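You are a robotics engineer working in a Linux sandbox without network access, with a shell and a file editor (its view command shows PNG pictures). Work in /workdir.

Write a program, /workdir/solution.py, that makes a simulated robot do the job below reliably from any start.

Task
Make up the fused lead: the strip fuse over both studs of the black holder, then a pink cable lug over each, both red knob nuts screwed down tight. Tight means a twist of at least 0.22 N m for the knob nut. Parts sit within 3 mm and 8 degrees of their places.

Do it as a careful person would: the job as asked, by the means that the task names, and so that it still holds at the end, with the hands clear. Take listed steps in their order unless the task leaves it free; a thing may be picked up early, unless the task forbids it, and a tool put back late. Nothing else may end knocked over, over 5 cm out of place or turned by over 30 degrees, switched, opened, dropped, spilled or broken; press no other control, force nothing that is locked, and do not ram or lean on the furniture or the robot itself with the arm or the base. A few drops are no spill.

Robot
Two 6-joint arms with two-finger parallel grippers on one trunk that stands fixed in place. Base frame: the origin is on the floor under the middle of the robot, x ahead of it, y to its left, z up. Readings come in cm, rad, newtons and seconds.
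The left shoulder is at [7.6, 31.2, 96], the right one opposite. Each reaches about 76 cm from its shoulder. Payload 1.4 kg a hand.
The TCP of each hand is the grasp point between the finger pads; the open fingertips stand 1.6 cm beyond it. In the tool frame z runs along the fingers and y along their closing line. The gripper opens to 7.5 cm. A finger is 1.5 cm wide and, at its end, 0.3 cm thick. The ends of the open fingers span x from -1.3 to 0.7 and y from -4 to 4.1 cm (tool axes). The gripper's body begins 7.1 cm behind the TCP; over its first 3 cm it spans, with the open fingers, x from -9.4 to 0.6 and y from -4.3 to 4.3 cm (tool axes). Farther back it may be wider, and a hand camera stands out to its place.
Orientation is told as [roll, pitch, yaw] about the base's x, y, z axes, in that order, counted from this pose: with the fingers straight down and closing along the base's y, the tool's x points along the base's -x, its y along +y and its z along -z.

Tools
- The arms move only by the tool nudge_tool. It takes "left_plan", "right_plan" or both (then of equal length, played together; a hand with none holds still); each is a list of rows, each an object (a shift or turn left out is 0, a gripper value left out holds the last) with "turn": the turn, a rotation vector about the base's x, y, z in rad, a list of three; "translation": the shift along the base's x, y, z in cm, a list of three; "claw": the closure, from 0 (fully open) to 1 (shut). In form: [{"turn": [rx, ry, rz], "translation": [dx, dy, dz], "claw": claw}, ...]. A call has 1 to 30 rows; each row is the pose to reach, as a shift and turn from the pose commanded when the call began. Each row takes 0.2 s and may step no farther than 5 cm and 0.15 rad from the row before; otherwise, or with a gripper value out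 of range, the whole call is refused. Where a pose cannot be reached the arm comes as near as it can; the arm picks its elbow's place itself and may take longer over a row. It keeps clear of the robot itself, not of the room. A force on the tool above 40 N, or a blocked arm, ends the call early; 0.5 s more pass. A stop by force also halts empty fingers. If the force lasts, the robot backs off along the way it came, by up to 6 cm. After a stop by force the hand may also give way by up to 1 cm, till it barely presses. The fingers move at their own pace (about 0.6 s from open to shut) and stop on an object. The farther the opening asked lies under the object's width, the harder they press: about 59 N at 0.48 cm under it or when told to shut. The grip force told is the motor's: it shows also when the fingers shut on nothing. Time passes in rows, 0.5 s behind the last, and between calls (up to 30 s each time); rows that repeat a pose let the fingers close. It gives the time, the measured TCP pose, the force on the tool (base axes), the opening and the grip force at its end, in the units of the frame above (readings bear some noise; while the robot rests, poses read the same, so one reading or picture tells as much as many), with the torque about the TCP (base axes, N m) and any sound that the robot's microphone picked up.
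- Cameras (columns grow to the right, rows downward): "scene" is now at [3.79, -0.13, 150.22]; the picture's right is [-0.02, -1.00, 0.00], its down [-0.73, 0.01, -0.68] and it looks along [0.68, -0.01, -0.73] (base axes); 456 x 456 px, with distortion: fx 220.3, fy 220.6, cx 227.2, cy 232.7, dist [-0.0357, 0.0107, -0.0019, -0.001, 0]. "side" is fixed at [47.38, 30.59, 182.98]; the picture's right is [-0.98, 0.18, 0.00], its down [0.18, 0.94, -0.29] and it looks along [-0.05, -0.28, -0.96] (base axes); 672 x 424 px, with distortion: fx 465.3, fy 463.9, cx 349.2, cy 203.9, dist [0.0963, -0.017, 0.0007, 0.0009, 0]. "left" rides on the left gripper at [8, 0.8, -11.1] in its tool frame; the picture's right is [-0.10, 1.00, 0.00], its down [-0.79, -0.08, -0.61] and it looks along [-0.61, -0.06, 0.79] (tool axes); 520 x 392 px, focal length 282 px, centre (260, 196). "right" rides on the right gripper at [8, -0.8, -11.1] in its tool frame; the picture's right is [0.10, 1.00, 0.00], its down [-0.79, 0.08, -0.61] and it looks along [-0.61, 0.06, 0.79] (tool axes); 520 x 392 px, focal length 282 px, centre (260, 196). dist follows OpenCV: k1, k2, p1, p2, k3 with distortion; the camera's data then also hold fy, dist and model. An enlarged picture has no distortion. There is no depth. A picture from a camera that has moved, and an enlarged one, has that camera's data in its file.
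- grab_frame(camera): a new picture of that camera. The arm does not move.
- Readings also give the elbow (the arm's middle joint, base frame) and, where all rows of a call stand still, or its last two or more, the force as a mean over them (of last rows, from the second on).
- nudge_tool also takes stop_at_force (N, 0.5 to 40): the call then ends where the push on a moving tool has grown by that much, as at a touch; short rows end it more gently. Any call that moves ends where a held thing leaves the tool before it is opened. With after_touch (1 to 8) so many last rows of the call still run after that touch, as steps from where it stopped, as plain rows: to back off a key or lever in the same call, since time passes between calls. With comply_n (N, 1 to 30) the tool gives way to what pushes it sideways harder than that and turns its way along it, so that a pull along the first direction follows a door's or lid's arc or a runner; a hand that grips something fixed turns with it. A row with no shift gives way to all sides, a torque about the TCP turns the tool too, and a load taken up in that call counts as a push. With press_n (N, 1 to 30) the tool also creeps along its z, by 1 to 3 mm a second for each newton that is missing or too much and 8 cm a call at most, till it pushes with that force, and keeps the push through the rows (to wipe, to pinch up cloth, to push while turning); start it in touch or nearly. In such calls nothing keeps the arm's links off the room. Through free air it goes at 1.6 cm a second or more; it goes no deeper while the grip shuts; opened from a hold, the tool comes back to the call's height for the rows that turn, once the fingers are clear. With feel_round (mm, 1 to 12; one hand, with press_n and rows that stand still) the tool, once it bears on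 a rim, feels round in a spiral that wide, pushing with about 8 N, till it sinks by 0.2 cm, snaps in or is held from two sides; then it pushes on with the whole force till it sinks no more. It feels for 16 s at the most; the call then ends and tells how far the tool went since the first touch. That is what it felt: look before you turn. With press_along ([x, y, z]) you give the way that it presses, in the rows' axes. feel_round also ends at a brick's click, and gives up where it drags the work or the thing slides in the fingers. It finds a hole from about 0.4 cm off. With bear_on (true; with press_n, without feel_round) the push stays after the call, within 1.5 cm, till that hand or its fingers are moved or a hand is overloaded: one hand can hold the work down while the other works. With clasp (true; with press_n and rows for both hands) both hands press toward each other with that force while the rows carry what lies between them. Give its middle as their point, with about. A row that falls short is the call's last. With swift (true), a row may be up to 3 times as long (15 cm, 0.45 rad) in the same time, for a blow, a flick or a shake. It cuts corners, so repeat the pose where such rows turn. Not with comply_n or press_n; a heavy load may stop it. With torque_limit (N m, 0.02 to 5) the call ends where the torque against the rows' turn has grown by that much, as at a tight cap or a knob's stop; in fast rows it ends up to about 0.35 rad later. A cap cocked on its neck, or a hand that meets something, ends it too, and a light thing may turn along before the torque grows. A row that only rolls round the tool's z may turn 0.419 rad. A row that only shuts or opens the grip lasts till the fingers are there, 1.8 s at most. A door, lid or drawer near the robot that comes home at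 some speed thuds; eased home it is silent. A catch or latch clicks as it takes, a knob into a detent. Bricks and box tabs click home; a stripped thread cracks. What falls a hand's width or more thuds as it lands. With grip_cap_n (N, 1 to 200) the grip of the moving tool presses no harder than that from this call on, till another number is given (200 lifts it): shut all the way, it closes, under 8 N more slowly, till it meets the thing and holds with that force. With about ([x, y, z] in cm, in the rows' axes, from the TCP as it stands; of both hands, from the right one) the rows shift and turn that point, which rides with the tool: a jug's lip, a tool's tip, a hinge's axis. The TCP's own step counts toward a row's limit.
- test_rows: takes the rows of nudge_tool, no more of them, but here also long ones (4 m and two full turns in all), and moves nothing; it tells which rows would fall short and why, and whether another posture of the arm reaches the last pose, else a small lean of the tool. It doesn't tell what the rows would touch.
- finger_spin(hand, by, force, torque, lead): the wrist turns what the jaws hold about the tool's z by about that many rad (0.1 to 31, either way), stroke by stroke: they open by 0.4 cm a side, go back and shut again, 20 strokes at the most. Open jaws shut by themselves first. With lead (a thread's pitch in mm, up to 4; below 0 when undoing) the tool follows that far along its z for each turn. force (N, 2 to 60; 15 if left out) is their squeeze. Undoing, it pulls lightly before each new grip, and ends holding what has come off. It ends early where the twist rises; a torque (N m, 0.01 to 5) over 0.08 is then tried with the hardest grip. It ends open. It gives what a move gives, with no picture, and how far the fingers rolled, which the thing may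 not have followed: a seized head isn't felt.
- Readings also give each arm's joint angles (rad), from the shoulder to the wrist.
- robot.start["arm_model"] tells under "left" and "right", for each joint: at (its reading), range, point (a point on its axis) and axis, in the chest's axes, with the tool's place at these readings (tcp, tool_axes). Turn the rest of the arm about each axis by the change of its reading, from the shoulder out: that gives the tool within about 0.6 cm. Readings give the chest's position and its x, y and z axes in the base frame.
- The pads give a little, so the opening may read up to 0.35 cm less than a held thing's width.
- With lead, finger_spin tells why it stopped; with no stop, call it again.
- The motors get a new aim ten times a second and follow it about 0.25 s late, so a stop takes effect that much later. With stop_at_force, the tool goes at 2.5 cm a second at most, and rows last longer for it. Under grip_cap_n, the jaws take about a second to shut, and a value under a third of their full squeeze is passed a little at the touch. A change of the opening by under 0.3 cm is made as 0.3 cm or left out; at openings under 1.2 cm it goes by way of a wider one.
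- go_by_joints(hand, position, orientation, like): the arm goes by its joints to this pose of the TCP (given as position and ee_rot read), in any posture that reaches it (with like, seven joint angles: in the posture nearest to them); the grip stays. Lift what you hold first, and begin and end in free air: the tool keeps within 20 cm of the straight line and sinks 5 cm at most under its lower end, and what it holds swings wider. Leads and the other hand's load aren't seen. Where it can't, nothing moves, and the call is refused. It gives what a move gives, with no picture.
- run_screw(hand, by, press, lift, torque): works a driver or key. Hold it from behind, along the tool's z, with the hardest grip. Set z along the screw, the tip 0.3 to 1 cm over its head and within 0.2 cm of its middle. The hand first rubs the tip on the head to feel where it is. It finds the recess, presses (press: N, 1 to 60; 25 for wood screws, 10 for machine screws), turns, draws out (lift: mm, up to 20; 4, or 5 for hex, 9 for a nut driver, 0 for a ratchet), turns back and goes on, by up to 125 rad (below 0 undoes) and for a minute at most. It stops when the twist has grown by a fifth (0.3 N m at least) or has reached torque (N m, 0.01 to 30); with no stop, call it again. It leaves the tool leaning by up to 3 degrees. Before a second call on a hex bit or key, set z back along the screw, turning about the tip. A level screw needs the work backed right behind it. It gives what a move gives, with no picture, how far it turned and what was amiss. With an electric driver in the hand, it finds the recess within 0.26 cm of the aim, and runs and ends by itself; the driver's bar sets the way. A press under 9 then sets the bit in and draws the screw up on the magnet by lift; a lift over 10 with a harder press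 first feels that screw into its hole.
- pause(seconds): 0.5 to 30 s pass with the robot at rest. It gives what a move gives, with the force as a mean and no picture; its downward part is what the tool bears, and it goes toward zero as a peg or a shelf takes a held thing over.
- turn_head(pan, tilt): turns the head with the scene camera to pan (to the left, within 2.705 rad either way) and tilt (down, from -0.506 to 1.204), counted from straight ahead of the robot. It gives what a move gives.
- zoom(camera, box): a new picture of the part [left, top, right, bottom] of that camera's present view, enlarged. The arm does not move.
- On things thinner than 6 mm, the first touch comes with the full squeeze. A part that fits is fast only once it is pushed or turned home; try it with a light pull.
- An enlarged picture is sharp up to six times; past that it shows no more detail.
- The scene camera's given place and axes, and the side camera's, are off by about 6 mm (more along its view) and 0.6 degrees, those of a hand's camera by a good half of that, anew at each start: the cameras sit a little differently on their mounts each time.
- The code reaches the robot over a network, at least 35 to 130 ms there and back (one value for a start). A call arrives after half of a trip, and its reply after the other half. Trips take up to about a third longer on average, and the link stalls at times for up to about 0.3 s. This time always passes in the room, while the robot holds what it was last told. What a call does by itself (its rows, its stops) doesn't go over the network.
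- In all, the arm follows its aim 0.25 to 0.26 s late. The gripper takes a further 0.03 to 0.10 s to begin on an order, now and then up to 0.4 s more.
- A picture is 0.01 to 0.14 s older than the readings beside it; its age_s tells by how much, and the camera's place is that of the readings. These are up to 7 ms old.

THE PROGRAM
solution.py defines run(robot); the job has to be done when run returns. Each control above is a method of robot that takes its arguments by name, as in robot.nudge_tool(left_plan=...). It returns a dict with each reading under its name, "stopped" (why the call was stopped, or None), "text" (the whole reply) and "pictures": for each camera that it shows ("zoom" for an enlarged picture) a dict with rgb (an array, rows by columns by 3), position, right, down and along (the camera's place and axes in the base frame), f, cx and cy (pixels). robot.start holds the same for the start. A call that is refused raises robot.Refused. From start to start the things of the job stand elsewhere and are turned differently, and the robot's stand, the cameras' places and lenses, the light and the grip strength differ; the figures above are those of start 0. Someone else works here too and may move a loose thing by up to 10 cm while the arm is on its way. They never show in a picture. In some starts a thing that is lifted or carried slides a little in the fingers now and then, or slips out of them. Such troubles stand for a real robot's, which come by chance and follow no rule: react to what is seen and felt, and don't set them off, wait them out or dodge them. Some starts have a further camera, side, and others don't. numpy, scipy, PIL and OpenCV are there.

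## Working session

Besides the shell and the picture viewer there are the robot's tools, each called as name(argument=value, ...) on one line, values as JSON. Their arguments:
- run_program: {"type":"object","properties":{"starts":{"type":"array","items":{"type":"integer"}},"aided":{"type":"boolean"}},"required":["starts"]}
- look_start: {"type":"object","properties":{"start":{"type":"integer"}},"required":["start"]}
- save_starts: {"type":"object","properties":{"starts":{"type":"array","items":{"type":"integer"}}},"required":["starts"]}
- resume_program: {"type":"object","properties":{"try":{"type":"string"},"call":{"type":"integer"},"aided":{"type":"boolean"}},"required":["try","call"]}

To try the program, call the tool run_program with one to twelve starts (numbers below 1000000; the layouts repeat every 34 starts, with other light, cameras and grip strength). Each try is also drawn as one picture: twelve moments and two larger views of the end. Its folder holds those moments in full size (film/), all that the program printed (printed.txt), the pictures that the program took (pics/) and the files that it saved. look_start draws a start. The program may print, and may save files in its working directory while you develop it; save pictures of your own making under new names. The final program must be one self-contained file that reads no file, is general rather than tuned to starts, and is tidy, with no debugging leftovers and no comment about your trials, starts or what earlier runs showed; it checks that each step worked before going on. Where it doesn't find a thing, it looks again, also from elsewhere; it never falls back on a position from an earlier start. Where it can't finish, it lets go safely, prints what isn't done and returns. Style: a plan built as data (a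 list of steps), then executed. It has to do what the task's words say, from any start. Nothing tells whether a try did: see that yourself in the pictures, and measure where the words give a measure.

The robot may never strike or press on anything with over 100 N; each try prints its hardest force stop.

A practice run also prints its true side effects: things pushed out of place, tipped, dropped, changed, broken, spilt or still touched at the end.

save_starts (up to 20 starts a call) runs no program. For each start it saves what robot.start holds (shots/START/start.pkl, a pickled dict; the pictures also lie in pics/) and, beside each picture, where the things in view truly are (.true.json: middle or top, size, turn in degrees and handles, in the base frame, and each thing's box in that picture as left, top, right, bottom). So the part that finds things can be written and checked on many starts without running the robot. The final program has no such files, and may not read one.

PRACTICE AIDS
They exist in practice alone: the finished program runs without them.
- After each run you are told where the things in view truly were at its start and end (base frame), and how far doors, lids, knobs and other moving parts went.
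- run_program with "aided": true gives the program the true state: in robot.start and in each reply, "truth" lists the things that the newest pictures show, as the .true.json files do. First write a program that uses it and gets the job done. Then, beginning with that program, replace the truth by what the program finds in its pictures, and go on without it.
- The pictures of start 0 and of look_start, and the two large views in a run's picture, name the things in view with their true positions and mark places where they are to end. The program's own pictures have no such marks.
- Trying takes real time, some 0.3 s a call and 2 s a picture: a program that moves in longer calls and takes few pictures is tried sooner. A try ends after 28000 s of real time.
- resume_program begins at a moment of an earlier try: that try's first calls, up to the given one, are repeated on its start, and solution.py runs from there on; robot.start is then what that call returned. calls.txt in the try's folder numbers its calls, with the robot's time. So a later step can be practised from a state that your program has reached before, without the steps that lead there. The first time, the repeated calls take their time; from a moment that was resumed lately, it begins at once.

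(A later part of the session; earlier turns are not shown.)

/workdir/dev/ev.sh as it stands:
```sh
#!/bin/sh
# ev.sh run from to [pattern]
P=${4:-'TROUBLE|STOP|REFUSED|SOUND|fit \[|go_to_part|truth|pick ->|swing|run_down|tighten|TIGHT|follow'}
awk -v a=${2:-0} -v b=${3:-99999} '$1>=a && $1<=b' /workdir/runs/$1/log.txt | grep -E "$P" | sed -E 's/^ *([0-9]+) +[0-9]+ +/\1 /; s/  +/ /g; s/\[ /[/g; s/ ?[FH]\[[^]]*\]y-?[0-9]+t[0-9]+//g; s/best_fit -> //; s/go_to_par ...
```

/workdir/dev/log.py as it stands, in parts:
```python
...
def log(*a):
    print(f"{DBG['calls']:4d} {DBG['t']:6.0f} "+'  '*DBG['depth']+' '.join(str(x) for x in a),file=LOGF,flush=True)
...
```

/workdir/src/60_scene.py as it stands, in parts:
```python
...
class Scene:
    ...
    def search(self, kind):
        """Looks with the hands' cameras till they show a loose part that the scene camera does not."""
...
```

run_program(starts=[1102,1121,1100,1093,1110,1136,1155,1170,1189,1117,1105,1115], aided=true)

```text
start 1102: the program ran to its end; ended at 518 s after 308 calls; force stops 0; side effects: none; picture: runs/037_start1102/film.png
truly, at the start (base frame, cm): strip fuse middle [39.5, -22.0, 80.9], turned -90.0 degrees; crimped ring lug middle [47.9, 22.7, 78.7], turned -90.0 degrees; crimped ring lug middle [20.4, -6.2, 80.0], turned 92.0 degrees; knob nut middle [30.7, -17.3, 80.6], turned -20.0 degrees; knob nut middle [29.5, 16.1, 80.6], turned -106.0 degrees; strip fuse holder middle [37.5, -3.0, 81.3], turned -90.0 degrees; short power cable middle [19.9, 4.8, 79.9]; fused lead pallet middle [32.0, -3.0, 79.1], turned -90.0 degrees; short power cable middle [48.0, 11.7, 78.5]; direction switch middle [56.1, 19.1, 82.6], slid to 0.0 (shut 0.0, open 0.9); electric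 screwdriver middle [56.5, 18.8, 80.2], turned -83.0 degrees; torque ring middle [55.0, 28.8, 80.2], turned to -0.0 degrees (shut -60.0, open 60.0); screwdriver trigger middle [58.1, 23.7, 80.2], turned to -0.0 degrees (shut 0.0, open 6.0); screwdriver bit middle [54.5, 32.9, 80.2], turned to -0.0 degrees (shut 0.0, open 360.0); screwdriver cord middle [63.6, -21.8, 78.5]; air screwdriver bit middle [60.5, 30.1, 78.8], turned to -0.0 degrees (shut 0.0, open 360.0)
truly, at the end (base frame, cm): strip fuse middle [37.5, -3.0, 82.2], turned -91.0 degrees; crimped ring lug middle [39.0, -7.1, 82.4], turned -40.0 degrees; crimped ring lug middle [35.9, 0.7, 82.4], turned 155.0 degrees; knob nut middle [37.5, 0.0, 84.1], turned -42.0 degrees; knob nut middle [37.5, -6.1, 84.1], turned 13.0 degrees
truly, parts that move: direction switch slides from 0 (shut) to 9 (open) mm: 0 at the start, 0 to 0 on the way, 0 at the end; torque ring turns from -60 (shut) to 60 (open) degrees: -0 at the start, -0 to -0 on the way, -0 at the end; screwdriver trigger turns from 0 (shut) to 6 (open) degrees: -0 at the start, -0 to -0 on the way, -0 at the end; screwdriver bit turns from 0 (shut) to 360 (open) degrees: -0 at the start, -0 to -0 on the way, -0 at the end; air screwdriver bit turns from 0 (shut) to 360 (open) degrees: -0 at the start, -0 to -0 on the way, -0 at the end
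The fused lead is made up.
[calls 308 time 518 real 687]

start 1121: the program ran to its end; ended at 425 s after 257 calls; force stops 0; side effects: none; picture: runs/037_start1121/film.png
truly, at the start (base frame, cm): strip fuse middle [39.5, -22.0, 80.9], turned -90.0 degrees; crimped ring lug middle [30.0, 23.5, 80.0], turned -68.0 degrees; crimped ring lug middle [47.5, -7.9, 78.6], turned -108.0 degrees; knob nut middle [29.0, -15.8, 80.6], turned 100.0 degrees; knob nut middle [35.7, 8.1, 80.6], turned 46.0 degrees; short power cable middle [33.0, 13.0, 80.2]; fused lead pallet middle [32.0, -3.0, 79.1], turned -90.0 degrees; strip fuse holder middle [37.5, -3.0, 81.3], turned -90.0 degrees; direction switch middle [56.1, 19.1, 82.6], slid to 0.0 (shut 0.0, open 0.9); electric screwdriver middle [56.5, 18.8, 80.2], turned -83.0 degrees; short power cable middle [44.3, -18.4, 79.8]; torque ring middle [55.0, 28.8, 80.2], turned to -0.0 degrees (shut -60.0, open 60.0); screwdriver trigger middle [58.1, 23.7, 80.2], turned to -0.0 degrees (shut 0.0, open 6.0); screwdriver bit middle [54.5, 32.9, 80.2], turned to -0.0 degrees (shut 0.0, open 360.0)
truly, at the end (base frame, cm): strip fuse middle [37.5, -3.1, 82.2], turned -90.0 degrees; crimped ring lug middle [38.8, 1.3, 82.5], turned 44.0 degrees; crimped ring lug middle [45.5, -7.0, 78.7], turned -92.0 degrees; knob nut middle [29.0, -15.8, 80.6], turned 100.0 degrees; knob nut middle [35.7, 8.1, 80.6], turned 46.0 degrees
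truly, parts that move: direction switch slides from 0 (shut) to 9 (open) mm: 0 at the start, 0 to 0 on the way, 0 at the end; torque ring turns from -60 (shut) to 60 (open) degrees: -0 at the start, -0 to -0 on the way, -0 at the end; screwdriver trigger turns from 0 (shut) to 6 (open) degrees: -0 at the start, -0 to -0 on the way, -0 at the end; screwdriver bit turns from 0 (shut) to 360 (open) degrees: -0 at the start, -0 to -0 on the way, -0 at the end; air screwdriver bit turns from 0 (shut) to 360 (open) degrees: -0 at the start, -0 to -0 on the way, -0 at the end
Trying to put a lug over the right stud: the left arm was stopped: stopped in row 8 (left hand): the held thing left the tool; the commanded pose is now the measured one.
Trying to put a lug over the right stud: the right hand does not hold the lug.
Trying to put a lug over the right stud: the right hand does not hold the lug.
Trying to put a lug over the right stud: the right hand does not hold the lug.
Trying to put a lug over the right stud: the right hand does not hold the lug.
Trying to put a lug over the right stud: the right hand does not hold the lug.
Not done: put a lug over the right stud; start a nut on the left stud; start a nut on the right stud.
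[calls 257 time 424 real 492]

start 1100: the program ran to its end; ended at 455 s after 277 calls; force stops 0; side effects: none; picture: runs/037_start1100/film.png
truly, at the start (base frame, cm): strip fuse middle [39.5, -27.0, 80.9], turned -90.0 degrees; crimped ring lug middle [25.7, 0.4, 80.7], turned -11.0 degrees; crimped ring lug middle [33.3, -30.0, 80.0], turned -39.0 degrees; knob nut middle [41.3, 14.0, 80.6], turned 93.0 degrees; knob nut middle [30.4, -8.1, 80.6], turned -71.0 degrees; fused lead pallet middle [32.0, -8.0, 79.1], turned -90.0 degrees; strip fuse holder middle [37.5, -8.0, 81.3], turned -90.0 degrees; short power cable middle [36.3, 1.3, 80.5]; short power cable middle [41.9, -36.9, 79.9]; screwdriver bit middle [54.5, 27.9, 80.2], turned to -0.0 degrees (shut 0.0, open 360.0); torque ring middle [55.0, 23.8, 80.2], turned to -0.0 degrees (shut -60.0, open 60.0); screwdriver trigger middle [58.1, 18.7, 80.2], turned to -0.0 degrees (shut 0.0, open 6.0); electric screwdriver middle [56.5, 13.8, 80.2], turned -83.0 degrees; air screwdriver bit middle [60.5, 25.1, 78.8], turned to -0.0 degrees (shut 0.0, open 360.0); power board middle [59.7, 47.2, 82.2], turned -87.0 degrees; aluminium chassis plate middle [61.8, 45.4, 82.7], turned -87.0 degrees
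truly, at the end (base frame, cm): strip fuse middle [37.4, -8.0, 82.2], turned -90.0 degrees; crimped ring lug middle [39.1, -11.8, 82.3], turned -30.0 degrees; crimped ring lug middle [38.9, -3.9, 82.4], turned 39.0 degrees; knob nut middle [37.5, -11.0, 84.1], turned -16.0 degrees; knob nut middle [37.5, -4.9, 84.1], turned 121.0 degrees
truly, parts that move: screwdriver bit turns from 0 (shut) to 360 (open) degrees: -0 at the start, -0 to -0 on the way, -0 at the end; torque ring turns from -60 (shut) to 60 (open) degrees: -0 at the start, -0 to -0 on the way, -0 at the end; screwdriver trigger turns from 0 (shut) to 6 (open) degrees: -0 at the start, -0 to -0 on the way, -0 at the end; air screwdriver bit turns from 0 (shut) to 360 (open) degrees: -0 at the start, -0 to -0 on the way, -0 at the end; direction switch slides from 0 (shut) to 9 (open) mm: 0 at the start, 0 to 0 on the way, 0 at the end
The fused lead is made up.
[calls 277 time 455 real 624]

start 1093: the program ran to its end; ended at 641 s after 382 calls; force stops 0; side effects: none; picture: runs/037_start1093/film.png
truly, at the start (base frame, cm): strip fuse middle [44.5, -27.0, 80.9], turned -90.0 degrees; crimped ring lug middle [22.9, -13.7, 79.6], turned -65.0 degrees; crimped ring lug middle [35.1, -7.3, 80.0], turned 89.0 degrees; knob nut middle [38.0, 11.1, 80.6], turned 46.0 degrees; knob nut middle [30.7, -0.1, 80.6], turned -122.0 degrees; short power cable middle [27.7, -23.7, 79.8]; fused lead pallet middle [37.0, -8.0, 79.1], turned -90.0 degrees; strip fuse holder middle [42.5, -8.0, 81.3], turned -90.0 degrees; short power cable middle [35.2, 3.7, 79.9]; screwdriver bit middle [59.5, 27.9, 80.2], turned to -0.0 degrees (shut 0.0, open 360.0); torque ring middle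 [60.0, 23.8, 80.2], turned to -0.0 degrees (shut -60.0, open 60.0); direction switch middle [61.1, 14.1, 82.6], slid to 0.0 (shut 0.0, open 0.9); screwdriver trigger middle [63.1, 18.7, 80.2], turned to -0.0 degrees (shut 0.0, open 6.0); electric screwdriver middle [61.5, 13.8, 80.2], turned -83.0 degrees; air screwdriver bit middle [65.5, 25.1, 78.8], turned to -0.0 degrees (shut 0.0, open 360.0); power board middle [64.9, 47.5, 82.0], turned -87.0 degrees
truly, at the end (base frame, cm): strip fuse middle [42.6, -8.0, 82.2], turned 89.0 degrees; crimped ring lug middle [44.0, -12.1, 82.4], turned -39.0 degrees; crimped ring lug middle [41.1, -3.9, 82.4], turned 140.0 degrees; knob nut middle [42.5, -5.0, 84.1], turned 35.0 degrees; knob nut middle [42.5, -11.1, 84.1], turned 145.0 degrees
truly, parts that move: screwdriver bit turns from 0 (shut) to 360 (open) degrees: -0 at the start, -0 to -0 on the way, -0 at the end; torque ring turns from -60 (shut) to 60 (open) degrees: -0 at the start, -0 to -0 on the way, -0 at the end; direction switch slides from 0 (shut) to 9 (open) mm: 0 at the start, 0 to 0 on the way, 0 at the end; screwdriver trigger turns from 0 (shut) to 6 (open) degrees: -0 at the start, -0 to -0 on the way, -0 at the end; air screwdriver bit turns from 0 (shut) to 360 (open) degrees: -0 at the start, -0 to -0 on the way, -0 at the end
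Trying to start a nut on the left stud: the nut is not on its stud.
The fused lead is made up.
[calls 382 time 641 real 856]

start 1110: the program ran to its end; ended at 405 s after 236 calls; force stops 0; side effects: none; picture: runs/037_start1110/film.png
truly, at the start (base frame, cm): strip fuse middle [49.5, -17.0, 80.9], turned -90.0 degrees; crimped ring lug middle [54.4, 20.8, 80.1], turned -77.0 degrees; crimped ring lug middle [33.8, 12.7, 80.0], turned 84.0 degrees; knob nut middle [53.1, 31.0, 80.6], turned -122.0 degrees; knob nut middle [37.1, 23.7, 80.6], turned 123.0 degrees; short power cable middle [35.1, 23.7, 79.9]; fused lead pallet middle [42.0, 2.0, 79.1], turned -90.0 degrees; strip fuse holder middle [47.5, 2.0, 81.3], turned -90.0 degrees; short power cable middle [56.8, 10.1, 79.0]; direction switch middle [66.1, 24.1, 82.6], slid to 0.0 (shut 0.0, open 0.9); torque ring middle [65.0, 33.8, 80.2], turned to -0.0 degrees (shut -60.0, open 60.0); electric screwdriver middle [66.5, 23.8, 80.2], turned -83.0 degrees; screwdriver bit middle [64.5, 37.9, 80.2], turned to -0.0 degrees (shut 0.0, open 360.0); screwdriver trigger middle [68.1, 28.7, 80.2], turned to -0.0 degrees (shut 0.0, open 6.0)
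truly, at the end (base frame, cm): strip fuse middle [47.5, 1.9, 82.2], turned -90.0 degrees; crimped ring lug middle [46.1, -2.1, 82.5], turned -140.0 degrees; crimped ring lug middle [46.1, 6.1, 82.4], turned 141.0 degrees; knob nut middle [47.5, -1.1, 84.1], turned -124.0 degrees; knob nut middle [47.5, 5.0, 84.1], turned 55.0 degrees
truly, parts that move: direction switch slides from 0 (shut) to 9 (open) mm: 0 at the start, 0 to 0 on the way, 0 at the end; torque ring turns from -60 (shut) to 60 (open) degrees: -0 at the start, -0 to -0 on the way, -0 at the end; screwdriver bit turns from 0 (shut) to 360 (open) degrees: -0 at the start, -0 to -0 on the way, -0 at the end; screwdriver trigger turns from 0 (shut) to 6 (open) degrees: -0 at the start, -0 to -0 on the way, -0 at the end; air screwdriver bit turns from 0 (shut) to 360 (open) degrees: -0 at the start, -0 to -0 on the way, -0 at the end
The fused lead is made up.
[calls 236 time 405 real 543]

start 1136: the program ran to its end; ended at 758 s after 452 calls; force stops 2, the hardest at 46 N; side effects: none; picture: runs/037_start1136/film.png
truly, at the start (base frame, cm): strip fuse middle [39.5, -22.0, 80.9], turned -90.0 degrees; crimped ring lug middle [47.9, 22.7, 78.7], turned -90.0 degrees; crimped ring lug middle [20.4, -6.2, 80.0], turned 92.0 degrees; knob nut middle [30.7, -17.3, 80.6], turned -20.0 degrees; knob nut middle [29.5, 16.1, 80.6], turned -106.0 degrees; short power cable middle [19.9, 4.8, 79.9]; fused lead pallet middle [32.0, -3.0, 79.1], turned -90.0 degrees; strip fuse holder middle [37.5, -3.0, 81.3], turned -90.0 degrees; short power cable middle [48.0, 11.7, 78.5]; direction switch middle [56.1, 19.1, 82.6], slid to 0.0 (shut 0.0, open 0.9); electric screwdriver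 middle [56.5, 18.8, 80.2], turned -83.0 degrees; torque ring middle [55.0, 28.8, 80.2], turned to -0.0 degrees (shut -60.0, open 60.0); screwdriver trigger middle [58.1, 23.7, 80.2], turned to -0.0 degrees (shut 0.0, open 6.0); screwdriver bit middle [54.5, 32.9, 80.2], turned to -0.0 degrees (shut 0.0, open 360.0)
truly, at the end (base frame, cm): strip fuse middle [37.6, -3.0, 82.2], turned -91.0 degrees; crimped ring lug middle [39.0, -7.1, 82.4], turned -39.0 degrees; crimped ring lug middle [36.1, 1.1, 82.4], turned 140.0 degrees; knob nut middle [37.5, -6.1, 84.1], turned 165.0 degrees; knob nut middle [37.5, 0.0, 84.1], turned -145.0 degrees
truly, parts that move: direction switch slides from 0 (shut) to 9 (open) mm: 0 at the start, 0 to 0 on the way, 0 at the end; torque ring turns from -60 (shut) to 60 (open) degrees: -0 at the start, -0 to -0 on the way, -0 at the end; screwdriver trigger turns from 0 (shut) to 6 (open) degrees: -0 at the start, -0 to -0 on the way, -0 at the end; screwdriver bit turns from 0 (shut) to 360 (open) degrees: -0 at the start, -0 to -0 on the way, -0 at the end; air screwdriver bit turns from 0 (shut) to 360 (open) degrees: -0 at the start, -0 to -0 on the way, -0 at the end
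Trying to put a lug over the right stud: the left arm was stopped: stopped in row 30 (left hand): the held thing left the tool; the commanded pose is now the measured one.
Trying to put a lug over the right stud: the right arm was stopped: stopped in row 7 (right hand): the force on the tool passed its limit at 40 N (the readings are from after the stop); the commanded pose is now the measured one.
Trying to put a lug over the right stud: the right arm was stopped: stopped in row 7 (right hand): the force on the tool passed its limit at 46 N (the readings are from after the stop); the commanded pose is now the measured one.
Trying to put a lug over the right stud: the right arm was stopped: stopped in row 7 (right hand): the held thing left the tool; the commanded pose is now the measured one.
Trying to put a lug over the right stud: the right arm was stopped: stopped in row 6 (right hand): the held thing left the tool; the commanded pose is now the measured one.
The fused lead is made up.
[calls 452 time 758 real 979]

start 1155: the program ran to its end; ended at 547 s after 329 calls; force stops 0; side effects: none; picture: runs/037_start1155/film.png
truly, at the start (base frame, cm): strip fuse middle [39.5, -22.0, 80.9], turned -90.0 degrees; crimped ring lug middle [30.0, 23.5, 80.0], turned -68.0 degrees; crimped ring lug middle [47.5, -7.9, 78.6], turned -108.0 degrees; knob nut middle [29.0, -15.8, 80.6], turned 100.0 degrees; knob nut middle [35.7, 8.1, 80.6], turned 46.0 degrees; short power cable middle [33.0, 13.0, 80.2]; fused lead pallet middle [32.0, -3.0, 79.1], turned -90.0 degrees; strip fuse holder middle [37.5, -3.0, 81.3], turned -90.0 degrees; short power cable middle [44.3, -18.4, 79.8]; direction switch middle [56.1, 19.1, 82.6], slid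 to 0.0 (shut 0.0, open 0.9); electric screwdriver middle [56.5, 18.8, 80.2], turned -83.0 degrees; torque ring middle [55.0, 28.8, 80.2], turned to -0.0 degrees (shut -60.0, open 60.0); screwdriver cord middle [63.6, -21.8, 78.5]; screwdriver bit middle [54.5, 32.9, 80.2], turned to -0.0 degrees (shut 0.0, open 360.0)
truly, at the end (base frame, cm): strip fuse middle [37.5, -3.0, 82.2], turned -91.0 degrees; crimped ring lug middle [38.9, 1.2, 82.5], turned 40.0 degrees; crimped ring lug middle [39.0, -7.1, 82.4], turned -40.0 degrees; knob nut middle [37.5, -6.1, 84.1], turned -59.0 degrees; knob nut middle [37.5, 0.0, 84.1], turned 33.0 degrees
truly, parts that move: direction switch slides from 0 (shut) to 9 (open) mm: 0 at the start, 0 to 0 on the way, 0 at the end; torque ring turns from -60 (shut) to 60 (open) degrees: -0 at the start, -0 to -0 on the way, -0 at the end; screwdriver bit turns from 0 (shut) to 360 (open) degrees: -0 at the start, -0 to -0 on the way, 0 at the end; air screwdriver bit turns from 0 (shut) to 360 (open) degrees: -0 at the start, -0 to -0 on the way, -0 at the end
The fused lead is made up.
[calls 329 time 547 real 753]

start 1170: the program ran to its end; ended at 468 s after 275 calls; force stops 0; side effects: none; picture: runs/037_start1170/film.png
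truly, at the start (base frame, cm): strip fuse middle [39.5, -22.0, 80.9], turned -90.0 degrees; crimped ring lug middle [47.9, 22.7, 78.7], turned -90.0 degrees; crimped ring lug middle [20.4, -6.2, 80.0], turned 92.0 degrees; knob nut middle [30.7, -17.3, 80.6], turned -20.0 degrees; knob nut middle [29.5, 16.1, 80.6], turned -106.0 degrees; fused lead pallet middle [32.0, -3.0, 79.1], turned -90.0 degrees; strip fuse holder middle [37.5, -3.0, 81.3], turned -90.0 degrees; short power cable middle [19.9, 4.8, 79.9]; screwdriver bit middle [54.5, 32.9, 80.2], turned to -0.0 degrees (shut 0.0, open 360.0); torque ring middle [55.0, 28.8, 80.2], turned to -0.0 degrees (shut -60.0, open 60.0); power board middle [59.9, 52.4, 82.2], turned -87.0 degrees; short power cable middle [48.0, 11.7, 78.5]; aluminium chassis plate middle [61.9, 50.5, 82.7], turned -87.0 degrees; air screwdriver bit middle [60.5, 30.1, 78.8], turned to -0.0 degrees (shut 0.0, open 360.0); direction switch middle [56.1, 19.1, 82.6], slid to 0.0 (shut 0.0, open 0.9); screwdriver trigger middle [58.1, 23.7, 80.2], turned to -0.0 degrees (shut 0.0, open 6.0)
truly, at the end (base frame, cm): strip fuse middle [37.6, -3.0, 82.2], turned -91.0 degrees; crimped ring lug middle [39.0, -7.1, 82.4], turned -40.0 degrees; crimped ring lug middle [36.1, 1.1, 82.4], turned 140.0 degrees; knob nut middle [37.5, 0.1, 84.1], turned -42.0 degrees; knob nut middle [37.5, -6.0, 84.1], turned -125.0 degrees
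truly, parts that move: screwdriver bit turns from 0 (shut) to 360 (open) degrees: -0 at the start, -0 to -0 on the way, -0 at the end; torque ring turns from -60 (shut) to 60 (open) degrees: -0 at the start, -0 to -0 on the way, -0 at the end; air screwdriver bit turns from 0 (shut) to 360 (open) degrees: -0 at the start, -0 to -0 on the way, -0 at the end; direction switch slides from 0 (shut) to 9 (open) mm: 0 at the start, 0 to 0 on the way, 0 at the end; screwdriver trigger turns from 0 (shut) to 6 (open) degrees: -0 at the start, -0 to -0 on the way, -0 at the end
The fused lead is made up.
[calls 275 time 468 real 627]

start 1189: the program ran to its end; ended at 535 s after 313 calls; force stops 0; side effects: none; picture: runs/037_start1189/film.png
truly, at the start (base frame, cm): strip fuse middle [39.5, -22.0, 80.9], turned -90.0 degrees; crimped ring lug middle [30.0, 23.5, 80.0], turned -68.0 degrees; crimped ring lug middle [47.6, -7.9, 78.6], turned -108.0 degrees; knob nut middle [29.0, -15.8, 80.6], turned 100.0 degrees; knob nut middle [35.7, 8.1, 80.6], turned 46.0 degrees; short power cable middle [33.0, 13.0, 80.2]; strip fuse holder middle [37.5, -3.0, 81.3], turned -90.0 degrees; fused lead pallet middle [32.0, -3.0, 79.1], turned -90.0 degrees; short power cable middle [44.3, -18.4, 79.8]; direction switch middle [56.1, 19.1, 82.6], slid to 0.0 (shut 0.0, open 0.9); electric screwdriver middle [56.5, 18.8, 80.2], turned -83.0 degrees; torque ring middle [55.0, 28.8, 80.2], turned to -0.0 degrees (shut -60.0, open 60.0); screwdriver trigger middle [58.1, 23.7, 80.2], turned to -0.0 degrees (shut 0.0, open 6.0); screwdriver cord middle [63.6, -21.8, 78.5]; screwdriver bit middle [54.5, 32.9, 80.2], turned to -0.0 degrees (shut 0.0, open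 360.0)
truly, at the end (base frame, cm): strip fuse middle [37.5, -3.0, 82.2], turned -91.0 degrees; crimped ring lug middle [38.8, 1.3, 82.5], turned 40.0 degrees; crimped ring lug middle [39.0, -7.1, 82.4], turned -40.0 degrees; knob nut middle [37.5, -6.1, 84.1], turned 2.0 degrees; knob nut middle [37.5, 0.0, 84.1], turned -18.0 degrees
truly, parts that move: direction switch slides from 0 (shut) to 9 (open) mm: 0 at the start, 0 to 0 on the way, 0 at the end; torque ring turns from -60 (shut) to 60 (open) degrees: -0 at the start, -0 to -0 on the way, -0 at the end; screwdriver trigger turns from 0 (shut) to 6 (open) degrees: -0 at the start, -0 to -0 on the way, -0 at the end; screwdriver bit turns from 0 (shut) to 360 (open) degrees: -0 at the start, -0 to -0 on the way, -0 at the end; air screwdriver bit turns from 0 (shut) to 360 (open) degrees: -0 at the start, -0 to -0 on the way, -0 at the end
The fused lead is made up.
[calls 313 time 535 real 727]

start 1117: the program ran to its end; ended at 538 s after 334 calls; force stops 0; side effects: none; picture: runs/037_start1117/film.png
truly, at the start (base frame, cm): strip fuse middle [39.5, -32.0, 80.9], turned -90.0 degrees; crimped ring lug middle [26.3, -19.0, 80.0], turned 47.0 degrees; crimped ring lug middle [33.9, -37.9, 80.1], turned -63.0 degrees; knob nut middle [43.9, -4.8, 80.6], turned -112.0 degrees; knob nut middle [32.9, 12.4, 80.6], turned -88.0 degrees; short power cable middle [33.9, -11.3, 81.5]; strip fuse holder middle [37.5, -13.0, 81.3], turned -90.0 degrees; fused lead pallet middle [32.0, -13.0, 79.1], turned -90.0 degrees; short power cable middle [39.0, -47.7, 79.3]; screwdriver bit middle [54.5, 22.9, 80.2], turned to -0.0 degrees (shut 0.0, open 360.0); torque ring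 middle [55.0, 18.8, 80.2], turned to -0.0 degrees (shut -60.0, open 60.0); power board middle [59.9, 42.5, 82.0], turned -87.0 degrees; direction switch middle [56.1, 9.1, 82.6], slid to 0.0 (shut 0.0, open 0.9); aluminium chassis plate middle [62.0, 40.5, 82.7], turned -87.0 degrees; screwdriver trigger middle [58.1, 13.7, 80.2], turned to -0.0 degrees (shut 0.0, open 6.0); air screwdriver bit middle [60.5, 20.1, 78.8], turned to -0.0 degrees (shut 0.0, open 360.0)
truly, at the end (base frame, cm): strip fuse middle [37.5, -13.0, 82.2], turned 90.0 degrees; crimped ring lug middle [42.9, -16.1, 80.2], turned -77.0 degrees; crimped ring lug middle [36.5, -8.5, 82.6], turned 120.0 degrees; knob nut middle [37.5, -9.9, 84.1], turned -179.0 degrees; knob nut middle [37.5, -16.0, 84.1], turned 162.0 degrees
truly, parts that move: screwdriver bit turns from 0 (shut) to 360 (open) degrees: -0 at the start, -0 to -0 on the way, -0 at the end; torque ring turns from -60 (shut) to 60 (open) degrees: -0 at the start, -0 to -0 on the way, -0 at the end; direction switch slides from 0 (shut) to 9 (open) mm: 0 at the start, 0 to 0 on the way, 0 at the end; screwdriver trigger turns from 0 (shut) to 6 (open) degrees: -0 at the start, -0 to -0 on the way, -0 at the end; air screwdriver bit turns from 0 (shut) to 360 (open) degrees: -0 at the start, -0 to -0 on the way, -0 at the end; air screwdriver lever turns from 0 (shut) to 6 (open) degrees: -0 at the start, -0 to -0 on the way, -0 at the end
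Trying to put a lug over the right stud: the right arm was stopped: stopped in row 8 (right hand): the held thing left the tool; the commanded pose is now the measured one.
Trying to start a nut on the left stud: the nut is no longer where it was.
The fused lead is made up.
[calls 334 time 537 real 710]

start 1105: the program ran to its end; ended at 668 s after 410 calls; force stops 0; side effects: none; picture: runs/037_start1105/film.png
truly, at the start (base frame, cm): strip fuse middle [49.5, -22.0, 80.9], turned -90.0 degrees; crimped ring lug middle [40.1, -15.3, 80.0], turned -148.0 degrees; crimped ring lug middle [31.8, -8.8, 80.5], turned 137.0 degrees; knob nut middle [42.1, 21.3, 80.6], turned 58.0 degrees; knob nut middle [51.9, 15.6, 80.6], turned 139.0 degrees; short power cable middle [30.8, -21.2, 79.9]; short power cable middle [24.0, -1.4, 78.1]; fused lead pallet middle [42.0, -3.0, 79.1], turned -90.0 degrees; strip fuse holder middle [47.5, -3.0, 81.3], turned -90.0 degrees; screwdriver bit middle [64.5, 32.9, 80.2], turned to -0.0 degrees (shut 0.0, open 360.0)
truly, at the end (base frame, cm): strip fuse middle [47.5, -3.1, 82.2], turned -91.0 degrees; crimped ring lug middle [48.9, -7.1, 82.4], turned -40.0 degrees; crimped ring lug middle [45.9, 0.9, 82.4], turned 150.0 degrees; knob nut middle [47.5, 0.1, 84.1], turned 57.0 degrees; knob nut middle [47.5, -6.0, 84.1], turned 118.0 degrees
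truly, parts that move: screwdriver bit turns from 0 (shut) to 360 (open) degrees: -0 at the start, -0 to -0 on the way, -0 at the end; direction switch slides from 0 (shut) to 9 (open) mm: 0 at the start, 0 to 0 on the way, 0 at the end; torque ring turns from -60 (shut) to 60 (open) degrees: -0 at the start, -0 to -0 on the way, -0 at the end; screwdriver trigger turns from 0 (shut) to 6 (open) degrees: -0 at the start, -0 to -0 on the way, -0 at the end; air screwdriver bit turns from 0 (shut) to 360 (open) degrees: -0 at the start, -0 to -0 on the way, -0 at the end
The fused lead is made up.
[calls 410 time 668 real 943]

start 1115: the program ran to its end; ended at 585 s after 339 calls; force stops 0; side effects: none; picture: runs/037_start1115/film.png
truly, at the start (base frame, cm): strip fuse middle [54.5, -27.0, 80.9], turned -90.0 degrees; crimped ring lug middle [46.0, 7.0, 80.1], turned -60.0 degrees; crimped ring lug middle [46.8, -13.7, 80.0], turned -64.0 degrees; knob nut middle [39.8, 9.8, 80.6], turned -85.0 degrees; knob nut middle [37.2, -0.9, 80.6], turned 173.0 degrees; short power cable middle [50.8, -23.9, 79.9]
truly, at the end (base frame, cm): strip fuse middle [52.5, -8.1, 82.2], turned -91.0 degrees; crimped ring lug middle [51.2, -3.8, 82.5], turned 138.0 degrees; crimped ring lug middle [54.0, -12.1, 82.4], turned -39.0 degrees; knob nut middle [52.5, -5.0, 84.1], turned 180.0 degrees; knob nut middle [52.5, -11.1, 84.1], turned -114.0 degrees
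truly, parts that move: torque ring turns from -60 (shut) to 60 (open) degrees: -0 at the start, -0 to -0 on the way, -0 at the end; screwdriver trigger turns from 0 (shut) to 6 (open) degrees: -0 at the start, -0 to -0 on the way, -0 at the end; screwdriver bit turns from 0 (shut) to 360 (open) degrees: -0 at the start, -0 to -0 on the way, -0 at the end; air screwdriver bit turns from 0 (shut) to 360 (open) degrees: -0 at the start, -0 to -0 on the way, -0 at the end; direction switch slides from 0 (shut) to 9 (open) mm: 0 at the start, 0 to 0 on the way, 0 at the end
The fused lead is made up.
[calls 339 time 585 real 791]
```

```bash
cd /workdir && cp -r src bak/src_037; W=200 dev/ev.sh 037_start1117 100 99999 | head -60
```

```text
100 lug right from [35.0 -37.5 81.6] lean3 side2 x-62body FIT [36.8 -7.1 83.6] lean0 side-0 x120body c1.7
109 pick -> gap 1.1 f 52.3
137 truth L[29.5,-22.5,80.4]y93t57 L[36.5,-8.5,82.6]y120t17 N[43.9,-4.8,80.6]y-112t0 N[32.9,12.4,80.6]y-88t0
137 fit ['lug', -1]
146 truth L[29.5,-22.5,80.4]y93t57 L[36.5,-8.5,82.6]y120t17 N[43.9,-4.8,80.6]y-112t0 N[32.9,12.4,80.6]y-88t0
148 lug right from [30.3 -20.4 81.4] lean9 side9 x94body REST [24.1 -12.7 81.7 ] lean10 side-10 x90cam c3.6
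157 pick -> gap 1.2 f 53.1
165 fit ['lug', -1]
173 truth L[23.0,-13.9,80.4]y89t57 L[36.5,-8.5,82.6]y120t17 N[43.9,-4.8,80.6]y-112t0 N[32.9,12.4,80.6]y-88t0
175 lug right from [24.7 -12.0 81.6] lean45 side42 x74cam FIT [40.5 -17.2 83.6] lean23 side-12 x-36cam c2.5
188 pick -> gap 1.0 f 53.2
204 STOP nudge_tool stopped in row 8 (right hand): the held thing left the tool; the commanded pose is now the measured one []
204 TROUBLE in settle : the right arm was stopped: stopped in row 8 (right hand): the held thing left the tool; the commanded pose is now the measured one
209 fit ['lug', -1]
216 truth L[38.8,-18.5,82.7]y-37t32 L[36.5,-8.5,82.6]y120t17 N[43.9,-4.8,80.6]y-112t0 N[32.9,12.4,80.6]y-88t0
219 truth L[38.8,-18.5,82.7]y-37t32 L[36.5,-8.5,82.6]y120t17 N[43.9,-4.8,80.6]y-112t0 N[32.9,12.4,80.6]y-88t0
220 fit ['nut', 1]
228 truth L[38.8,-18.5,82.7]y-37t32 L[36.5,-8.5,82.6]y120t17 N[43.9,-4.8,80.6]y-112t0 N[32.9,12.4,80.6]y-88t0
231 nut right from [45.1 -4.5 82.1] lean1 side1 x128body FIT [38.3 -9.7 85.9] lean0 side0 x120body c-0.4
237 TROUBLE in pick : the nut is no longer where it was
243 fit ['nut', 1]
251 truth L[38.8,-18.5,82.7]y-37t32 L[36.5,-8.5,82.6]y120t17 N[40.3,-0.6,80.6]y-115t0 N[32.9,12.4,80.6]y-88t0
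254 nut right from [41.5 -0.9 82.3] lean8 side-0 x65cam FIT [38.2 -9.9 85.9] lean9 side-0 x60cam c-0.5
263 pick -> gap 2.7 f 53.4
290 truth L[38.8,-18.5,82.7]y-37t31 L[36.5,-8.5,82.6]y120t17 N[37.5,-9.9,84.1]y-180t0 N[32.9,12.4,80.6]y-88t0
290 swing -> 1 33.4 nut height 0.57
290 fit ['nut', -1]
297 truth L[38.8,-18.5,82.7]y-37t31 L[36.5,-8.5,82.6]y120t17 N[37.5,-9.9,84.1]y-180t0 N[32.9,12.4,80.6]y-88t0
300 nut right from [34.3 11.8 82.3] lean17 side-0 x93cam FIT [38.0 -16.1 85.8] lean18 side-0 x40cam c-0.2
309 pick -> gap 2.7 f 53.4
334 truth L[42.9,-16.1,80.2]y-77t105 L[36.5,-8.5,82.6]y120t17 N[37.5,-9.9,84.1]y-179t0 N[37.5,-16.0,84.1]y162t0
334 swing -> -1 84.1 nut height 0.63
334 truth L[42.9,-16.1,80.2]y-77t105 L[36.5,-8.5,82.6]y120t17 N[37.5,-9.9,84.1]y-179t0 N[37.5,-16.0,84.1]y162t0
```

```bash
cd /workdir && W=200 dev/ev.sh 037_start1121 100 99999 'TROUBLE|STOP|SOUND|fit \[|go_to_part|truth|pick ->|reach_for'| head -50; echo; W=200 dev/ev.sh 037_start1136 100 330 'TROUBLE|SOUND|fit \[|go_to_part|truth|pick ->|reach_for'| head -60
```

```text
102 truth L[38.8,1.3,82.5]y44t17 L[47.5,-7.9,78.6]y-108t135 N[29.0,-15.8,80.6]y100t0 N[35.7,8.1,80.6]y46t0
105 lug left from [47.6 -9.1 80.3] lean17 side15 x-108cam REST [30.2 12.8 81.3] lean10 side-10 x-120cam c10.1
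115 reach_for -> short 0.06
116 pick -> gap 1.2 f 59.0
117 STOP nudge_tool stopped in row 8 (left hand): the held thing left the tool; the commanded pose is now the measured one []
117 TROUBLE in fit : the left arm was stopped: stopped in row 8 (left hand): the held thing left the tool; the commanded pose is now the measured one
123 fit ['lug', -1]
130 truth L[38.8,1.3,82.5]y44t17 L[45.9,-7.1,78.6]y-97t139 N[29.0,-15.8,80.6]y100t0 N[35.7,8.1,80.6]y46t0
136 lug right from [46.4 -9.2 80.8] lean36 side20 x68cam REST [29.1 20.3 81.7] lean41 side-10 x68cam c13.2
144 reach_for -> short 0.02
146 pick -> gap 0.0 f 45.2
146 TROUBLE in fit : the right hand does not hold the lug
151 fit ['lug', -1]
158 truth L[38.8,1.3,82.5]y44t17 L[45.6,-7.0,78.6]y-92t131 N[29.0,-15.8,80.6]y100t0 N[35.7,8.1,80.6]y46t0
161 lug right from [45.9 -8.3 80.9 ] lean14 side-11 x-95body REST [30.3 -6.5 82.1] lean14 side10 x122body c21.4
169 reach_for -> short 0.05
170 pick -> gap 0.0 f 44.9
170 TROUBLE in fit : the right hand does not hold the lug
176 fit ['lug', -1]
183 truth L[38.8,1.3,82.5]y44t17 L[45.6,-7.0,78.7]y-92t135 N[29.0,-15.8,80.6]y100t0 N[35.7,8.1,80.6]y46t0
186 lug right from [45.9 -8.2 80.8] lean20 side-16 x-96body REST [30.6 -6.8 82.1] lean14 side10 x92body c22.7
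194 reach_for -> short -0.05
196 pick -> gap 0.0 f 45.5
196 TROUBLE in fit : the right hand does not hold the lug
202 fit ['lug', -1]
209 truth L[38.8,1.3,82.5]y44t17 L[45.5,-7.0,78.7]y-92t116 N[29.0,-15.8,80.6]y100t0 N[35.7,8.1,80.6]y46t0
212 lug right from [46.2 -9.1 80.8] lean32 side19 x77cam REST [29.9 20.2 82.0] lean33 side14 x52cam c17.7
220 reach_for -> short -0.05
222 pick -> gap 0.0 f 44.8
222 TROUBLE in fit : the right hand does not hold the lug
228 fit ['lug', -1]
235 truth L[38.8,1.3,82.5]y44t17 L[45.5,-7.0,78.7]y-92t116 N[29.0,-15.8,80.6]y100t0 N[35.7,8.1,80.6]y46t0
238 lug right from [46.0 -8.5 81. ] lean9 side8 x86cam REST [29.9 -6.7 82.0] lean10 side2 x-60cam c16.8
248 reach_for -> short -0.10
249 pick -> gap 0.0 f 45.1
249 TROUBLE in fit : the right hand does not hold the lug
257 truth L[38.8,1.3,82.5]y44t17 L[45.5,-7.0,78.7]y-92t116 N[29.0,-15.8,80.6]y100t0 N[35.7,8.1,80.6]y46t0

115 truth L[47.9,22.7,78.7]y-90t116 L[36.1,1.2,82.4]y140t11 N[30.7,-17.3,80.6]y-20t0 N[29.5,16.1,80.6]y-106t0
115 fit ['lug', -1]
124 truth L[47.9,22.7,78.7]y-90t116 L[36.1,1.2,82.4]y140t11 N[30.7,-17.3,80.6]y-20t0 N[29.5,16.1,80.6]y-106t0
130 lug left from [47.5 21.9 80.2] lean43 side-43 x90cam REST [28.5 -7.7 81.7] lean34 side34 x-60cam c4.7
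142 reach_for -> short 0.37
144 pick -> gap 1.0 f 57.1
147 SOUND ['heard: thud']
147 TROUBLE in lay_down : the left arm was stopped: stopped in row 30 (left hand): the held thing left the tool; the commanded pose is now the measured one
150 fit ['lug', -1]
157 truth L[33.6,-12.5,80.1]y136t116 L[36.1,1.2,82.4]y140t11 N[35.3,-17.2,80.6]y-156t180 N[29.5,16.1,80.6]y-106t0
159 lug right from [32.6 -13.0 81.6] lean41 side41 x-42cam REST [24.5 -19.2 81.6] lean34 side-34 x-90cam c6.3
169 TROUBLE in settle : the right arm was stopped: stopped in row 7 (right hand): the force on the tool passed its limit at 40 N (the readings are from after the stop); the commanded pose is now the m
174 fit ['lug', -1]
181 truth L[33.8,-12.3,80.1]y136t124 L[36.1,1.2,82.4]y140t11 N[35.3,-17.2,80.6]y-156t180 N[29.5,16.1,80.6]y-106t0
186 lug right from [32.6 -11.6 81.6] lean46 side-46 x149cam REST [24.6 -19.4 81.6] lean47 side46 x83cam c6.0
189 TROUBLE in settle : the right arm was stopped: stopped in row 7 (right hand): the force on the tool passed its limit at 46 N (the readings are from after the stop); the commanded pose is now the m
195 fit ['lug', -1]
202 truth L[33.8,-12.3,80.1]y136t122 L[36.1,1.2,82.4]y140t11 N[35.3,-17.2,80.6]y-156t180 N[29.5,16.1,80.6]y-106t0
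204 lug right from [33.1 -12.1 81.7] lean4 side4 x-44cam REST [29.7 -27.0 81.3] lean10 side-10 x-60cam c9.5
214 reach_for -> short 0.27
215 pick -> gap 1.0 f 56.8
216 TROUBLE in fit : the right arm was stopped: stopped in row 7 (right hand): the held thing left the tool; the commanded pose is now the measured one
221 fit ['lug', -1]
228 truth L[32.8,-12.8,80.1]y133t116 L[36.1,1.2,82.4]y140t11 N[35.3,-17.2,80.6]y-156t180 N[29.5,16.1,80.6]y-106t0
230 lug right from [31.8 -13.5 81.6] lean46 side46 x-41body REST [24.3 -19.1 81.6] lean34 side-34 x-90body c8.1
240 reach_for -> short 0.14
241 pick -> gap 1.1 f 57.0
249 fit ['lug', -1]
257 truth L[22.0,-20.8,80.0]y92t0 L[36.1,1.2,82.4]y140t11 N[35.3,-17.2,80.6]y-156t180 N[29.5,16.1,80.6]y-106t0
259 lug right from [22.3 -19.8 81.3] lean12 side-2 x94cam FIT [39.7 -8.0 83.6] lean10 side0 x-40cam c-0.4
267 reach_for -> short -0.03
268 pick -> gap 1.1 f 57.0
269 TROUBLE in fit : the right arm was stopped: stopped in row 6 (right hand): the held thing left the tool; the commanded pose is now the measured one
274 fit ['lug', -1]
281 truth L[21.5,-21.1,80.0]y91t0 L[36.1,1.2,82.4]y140t11 N[35.3,-17.2,80.6]y-156t180 N[29.5,16.1,80.6]y-106t0
283 lug right from [21.8 -19.8 81.1] lean22 side20 x95body FIT [39.9 -8.4 83.8] lean16 side12 x-38body c0.7
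291 reach_for -> short -0.00
293 pick -> gap 1.1 f 56.9
```

```bash
cd /workdir && cat > dev/z8.py <<'E'
import sys,re,glob
rows=[]
for pat in sys.argv[2:]:
  for r in sorted(glob.glob(f'/workdir/runs/{pat}_*')):
    try: L=open(r+'/log.txt').read().splitlines()
    except: continue
    cur=None
    for l in L:
        l=re.sub(r'\s+',' ',l)
        if ' fit [' in l or 'run_down' in l: cur=None
        m=re.search(r'go_to_part -> (\w+) (\w+) from \[.*?\] (lean\d+ side-?\d+) \S+ (\w+)',l)
        if m and m[1]==sys.argv[1]: cur=dict(run=r.split('/')[-1],call=l.split()[0],g=m[3],to=m[4]); rows.append(cur)
        if cur is None: continue
        m=re.search(r'pick -> gap (\S+)',l)
        if m: cur['gap']=float(m[1])
        m=re.search(r'measure -> gap (\S+) slip (\[.*?\])',l)
        if m and 'slip' not in cur: cur['slip']=m[2]; cur['gap2']=m[1]
        m=re.search(r'TROUBLE in (\w+) : (.*)',l)
        if m: cur['tr']=m[1]+':'+('LEFT' if 'left the tool' in l else 'FORCE' if 'force on' in l else m[2][:40])
print(len(rows))
import collections
print(collections.Counter((round(c.get('gap',-1),2),'LEFT' in c.get('tr','')) for c in rows).most_common(50))
for c in rows:
    if 'tr' in c and c.get('gap',1)>0 or 0<c.get('gap',9)<1.11: print(*c.values())
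E
python3 dev/z8.py lug 031 033 036 037
```

```text
158
[((1.15, False), 53), ((1.16, False), 30), ((1.14, False), 13), ((0.0, False), 10), ((1.13, False), 7), ((1.18, False), 6), ((1.17, False), 5), ((-1, False), 5), ((1.16, True), 4), ((1.22, False), 3), ((1.24, False), 3), ((1.12, False), 2), ((1.15, True), 2), ((1.06, True), 2), ((1.04, True), 2), ((1.09, False), 1), ((1.17, True), 1), ((1.18, True), 1), ((1.19, False), 1), ((1.13, True), 1), ((1.04, False), 1), ((1.24, True), 1), ((1.23, False), 1), ((1.11, False), 1), ((1.21, False), 1), ((1.08, False), 1)]
031_start137 75 lean12 side-0 FIT 1.15 [-0.17 -0.01 0.02] 1.15 release:the left arm was stopped: left hand out 
031_start139 132 lean14 side14 FIT 1.16 [-0.06 0.06 -0.2 ] 1.16 put_on:LEFT
031_start146 143 lean16 side-11 FIT 1.09 [-0.1 -0.13 -0.6 ] 1.09
031_start156 125 lean2 side1 FIT settle:the left arm was stopped: left hand out 
031_start156 149 lean12 side0 FIT settle:the left arm was stopped: left hand out 
031_start156 175 lean9 side2 FIT settle:the left arm was stopped: left hand out 
031_start156 234 lean2 side2 FIT 1.17 fit:LEFT
031_start157 86 lean11 side-1 REST 1.16 [ 0.02 -0.01 -0.08] 1.16 lay_down:LEFT
031_start157 143 lean31 side-2 FIT 1.15 fit:LEFT
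031_start157 171 lean16 side-12 FIT 1.15 [ 0.01 -0.07 -0.32] 1.15 put_on:the lug does not go over the stud
031_start157 504 lean23 side2 FIT 1.15 [-0.05 -0. -0.03] 1.15 put_on:the lug does not go over the stud
031_start164 148 lean8 side-2 FIT 1.18 fit:LEFT
031_start165 214 lean4 side1 FIT 1.16 fit:LEFT
033_start147 126 lean1 side-1 FIT 1.15 fit:LEFT
033_start180 130 lean17 side-12 FIT 1.13 fit:LEFT
036_start148 109 lean44 side-44 FIT 1.15 [ 0.01 0.01 -0.07] 1.15 check_seat:the lug is not on its seat
036_start150 70 lean19 side18 FIT 1.15 [-0.16 0.07 -0.03] 1.15 put_on:the lug does not go over the stud
036_start171 68 lean13 side-1 FIT 1.13 [-0.16 0.01 -0.16] 1.13 put_on:the lug does not go over the stud
036_start183 148 lean17 side11 FIT 1.06 [-0. 0.15 -0.29] 1.04 put_on:LEFT
037_start1102 136 lean45 side-45 REST 1.04 [ 0.21 -0.21 -0.2 ] 1.04
037_start1117 175 lean45 side42 FIT 1.04 [-0.13 -0.07 -0.54] 1.04 settle:LEFT
037_start1121 105 lean17 side15 REST 1.24 fit:LEFT
037_start1136 130 lean43 side-43 REST 1.06 [ 0.53 -0.16 -0.15] 1.06 lay_down:LEFT
037_start1136 159 lean41 side41 REST settle:FORCE
037_start1136 186 lean46 side-46 REST settle:FORCE
037_start1136 204 lean4 side4 REST 1.04 fit:LEFT
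037_start1136 259 lean12 side-2 FIT 1.16 fit:LEFT
037_start1189 147 lean34 side-33 REST 1.08 [ 0.2 -0.28 -0.03] 1.05
```

```bash
cd /workdir && awk '$1>=175 && $1<=220' runs/037_start1117/log.txt | sed -E 's/  +/ /g' | cut -c1-170 | grep -v truth | head -60; awk '$1>=159 && $1<=170 || $1>=186 && $1<=190' runs/037_start1136/log.txt | sed -E 's/  +/ /g' | cut -c1-170; grep -E "^ *(169|189)\b" runs/037_start1136/calls.txt | cut -c1-300; ls runs/037_start1136/film | head -20
```

```text
 175 292 best_fit -> d058 lug [ 23.29 -14.6 80.39] y87 t54 tr0.92 ERR[0.02 0.84 0.32] true y89 t57
 175 292 approach -> skew [0.3 0.72 0. ]
 175 292 go_to_part -> lug right from [ 24.75 -12.07 81.69] lean45 side42 x74cam FIT [ 40.52 -17.27 83.67] lean23 side-12 x-36cam c2.5
 175 292 pick 
 180 301 settle -> right miss [-0.04 0.05 0.09] 0.4
 181 301 best_fit -> d059 lug [ 23.34 -14.61 80.64] y87 t55 tr0.85 ERR[0.1 0.82 0.55] true y89 t57
 185 308 settle -> right miss [0.13 0.12 0.39] 0.2
 187 311 settle -> right miss [0.02 0.06 0.08] 0.3
 187 311 reach_for -> short 0.36
 188 313 pick -> gap 1.04 f 53.2
 190 315 best_fit -> d060 lug [ 26.27 -14.49 83.88] y88 t57 tr0.67 ERR[0.39 0.77 0.63] true y88 t57
 190 315 best_fit -> d061 lug [ 26.1 -14.53 83.76] y85 t56 tr0.88 ERR[0.31 0.68 0.58] true y88 t57
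 190 315 measure -> gap 1.04 slip [-0.13 -0.07 -0.54] [ 0.17 -0.16 -0.78]
 190 315 put_on 
 192 325 line_up 
 194 328 settle -> right miss [-0.01 0.02 -0.25] 0.3
 195 328 find_holder -> d062 m0.63 shown40 d[-0.76 -0.07 0.04] [ 0.19 1.78 -0.03]
 195 328 best_fit -> d063 lug [ 38.93 -15.78 84.73] y-39 t2 tr0.88 ERR[ 0.02 0.01 -0.14] true y-39 t3
 195 328 measure -> gap 1.02 slip [-0.09 -0.08 -0.6 ] [ 0.67 0.94 -0.33]
 201 339 settle -> right miss [ 0.03 0.06 -0.08] 0.4
 202 339 find_holder -> d064 m0.66 shown51 d[ 0. -0.04 0. ] [ 0.11 0.01 -0.07]
 202 339 best_fit -> d065 lug [ 38.4 -15.76 83.7 ] y-40 t1 tr0.83 ERR[-0.01 0.02 -0.1 ] true y-40 t2
 202 339 measure -> gap 1.02 slip [-0.07 -0.09 -0.64] [ 0.28 2.06 -0.57]
 204 343 STOP nudge_tool stopped in row 8 (right hand): the held thing left the tool; the commanded pose is now the measured one []
 204 343 TROUBLE in settle : the right arm was stopped: stopped in row 8 (right hand): the held thing left the tool; the commanded pose is now the measured one
 204 343 clear_hands []
 209 352 CKPT
 209 352 fit ['lug', -1]
 209 352 survey 
 212 352 best_fit -> d066 nut [38.36 -9.77 82.72] y20 t0 tr0.11 ERR[-6.4 -5.16 3.32] true y-112 t0
 213 352 best_fit -> d067 lug [38.35 -9.76 82.37] y119 t22 tr0.88 ERR[-0.06 0.06 -0.03] true y120 t17
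 214 352 best_fit -> d068 lug [ 38.11 -16.25 82.15] y-45 t36 tr0.73 ERR[-0.6 0.6 0.1] true y-37 t32
 215 352 best_fit -> d069 nut [44.75 -4.63 79.5 ] y8 t3 tr0.94 ERR[-0.05 0.01 0.1 ] true y-112 t0
 216 352 best_fit -> d070 nut [33.66 12.64 79.54] y30 t1 tr0.94 ERR[-0.12 0.07 0.14] true y-88 t0
 216 352 survey -> loose ['lug', 'nut', 'nut'] seated [('fuse', 0), ('lug', 1)]
 216 352 inspect lug
 218 362 find_holder -> d071 m0.53 shown114 d[ 0.61 0.27 -0.04] [ 0.55 -2.41 0.92]
 218 362 check_seat lug -1
 219 362 find_holder -> d072 m0.55 shown101 d[-0. -0. -0.] [-0.01 0.01 0.01]
 219 362 best_fit -> d073 lug [ 38.1 -15.93 82.13] y-49 t25 tr0.62 ERR[-0.58 0.87 -0.13] true y-37 t32
 219 362 off_seat -> [-0.25 -0.07 0.34]
 219 362 check_seat -> ok
 220 368 CKPT
 220 368 fit ['nut', 1]
 220 368 survey 
 159 276 best_fit -> d059 lug [ 35.78 -14.04 80.86] y138 t113 tr0.92 ERR[ 0.45 -0.65 0.43] true y136 t116
 159 276 approach -> skew [ 0.61 -0.99 0. ]
 159 276 go_to_part -> lug right from [ 32.6 -13.02 81.65] lean41 side41 x-42cam REST [ 24.52 -19.2 81.66] lean34 side-34 x-90cam c6.3
 159 276 pick 
 164 285 settle -> right miss [-0.14 -0.05 -0.05] 0.3
 165 285 best_fit -> d060 lug [ 35.65 -14.14 81.14] y136 t115 tr0.75 ERR[ 0.36 -0.71 0.59] true y136 t116
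 169 292 STOP nudge_tool stopped in row 7 (right hand): the force on the tool passed its limit at 40 N (the readings are from after the stop); the commanded pose is now t
 169 292 TROUBLE in settle : the right arm was stopped: stopped in row 7 (right hand): the force on the tool passed its limit at 40 N (the readings are from after the sto
 169 292 clear_hands []
 186 323 best_fit -> d067 lug [ 35.74 -12.25 81.15] y142 t130 tr0.80 ERR[0.22 0.89 0.6 ] true y136 t124
 186 323 approach -> skew [0.37 0.47 0. ]
 186 323 go_to_part -> lug right from [ 32.67 -11.62 81.66] lean46 side-46 x149cam REST [ 24.62 -19.41 81.67] lean47 side46 x83cam c6.0
 186 323 pick 
 189 329 STOP nudge_tool stopped in row 7 (right hand): the force on the tool passed its limit at 46 N (the readings are from after the stop); the commanded pose is now t
 189 329 TROUBLE in settle : the right arm was stopped: stopped in row 7 (right hand): the force on the tool passed its limit at 46 N (the readings are from after the sto
 189 329 clear_hands []
169 292.0 s nudge_tool
189 329.0 s nudge_tool
00_0s.png
01_19s.png
02_69s.png
03_95s.png
04_124s.png
05_184s.png
06_231s.png
07_323s.png
08_404s.png
09_499s.png
10_692s.png
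11_758s.png
```

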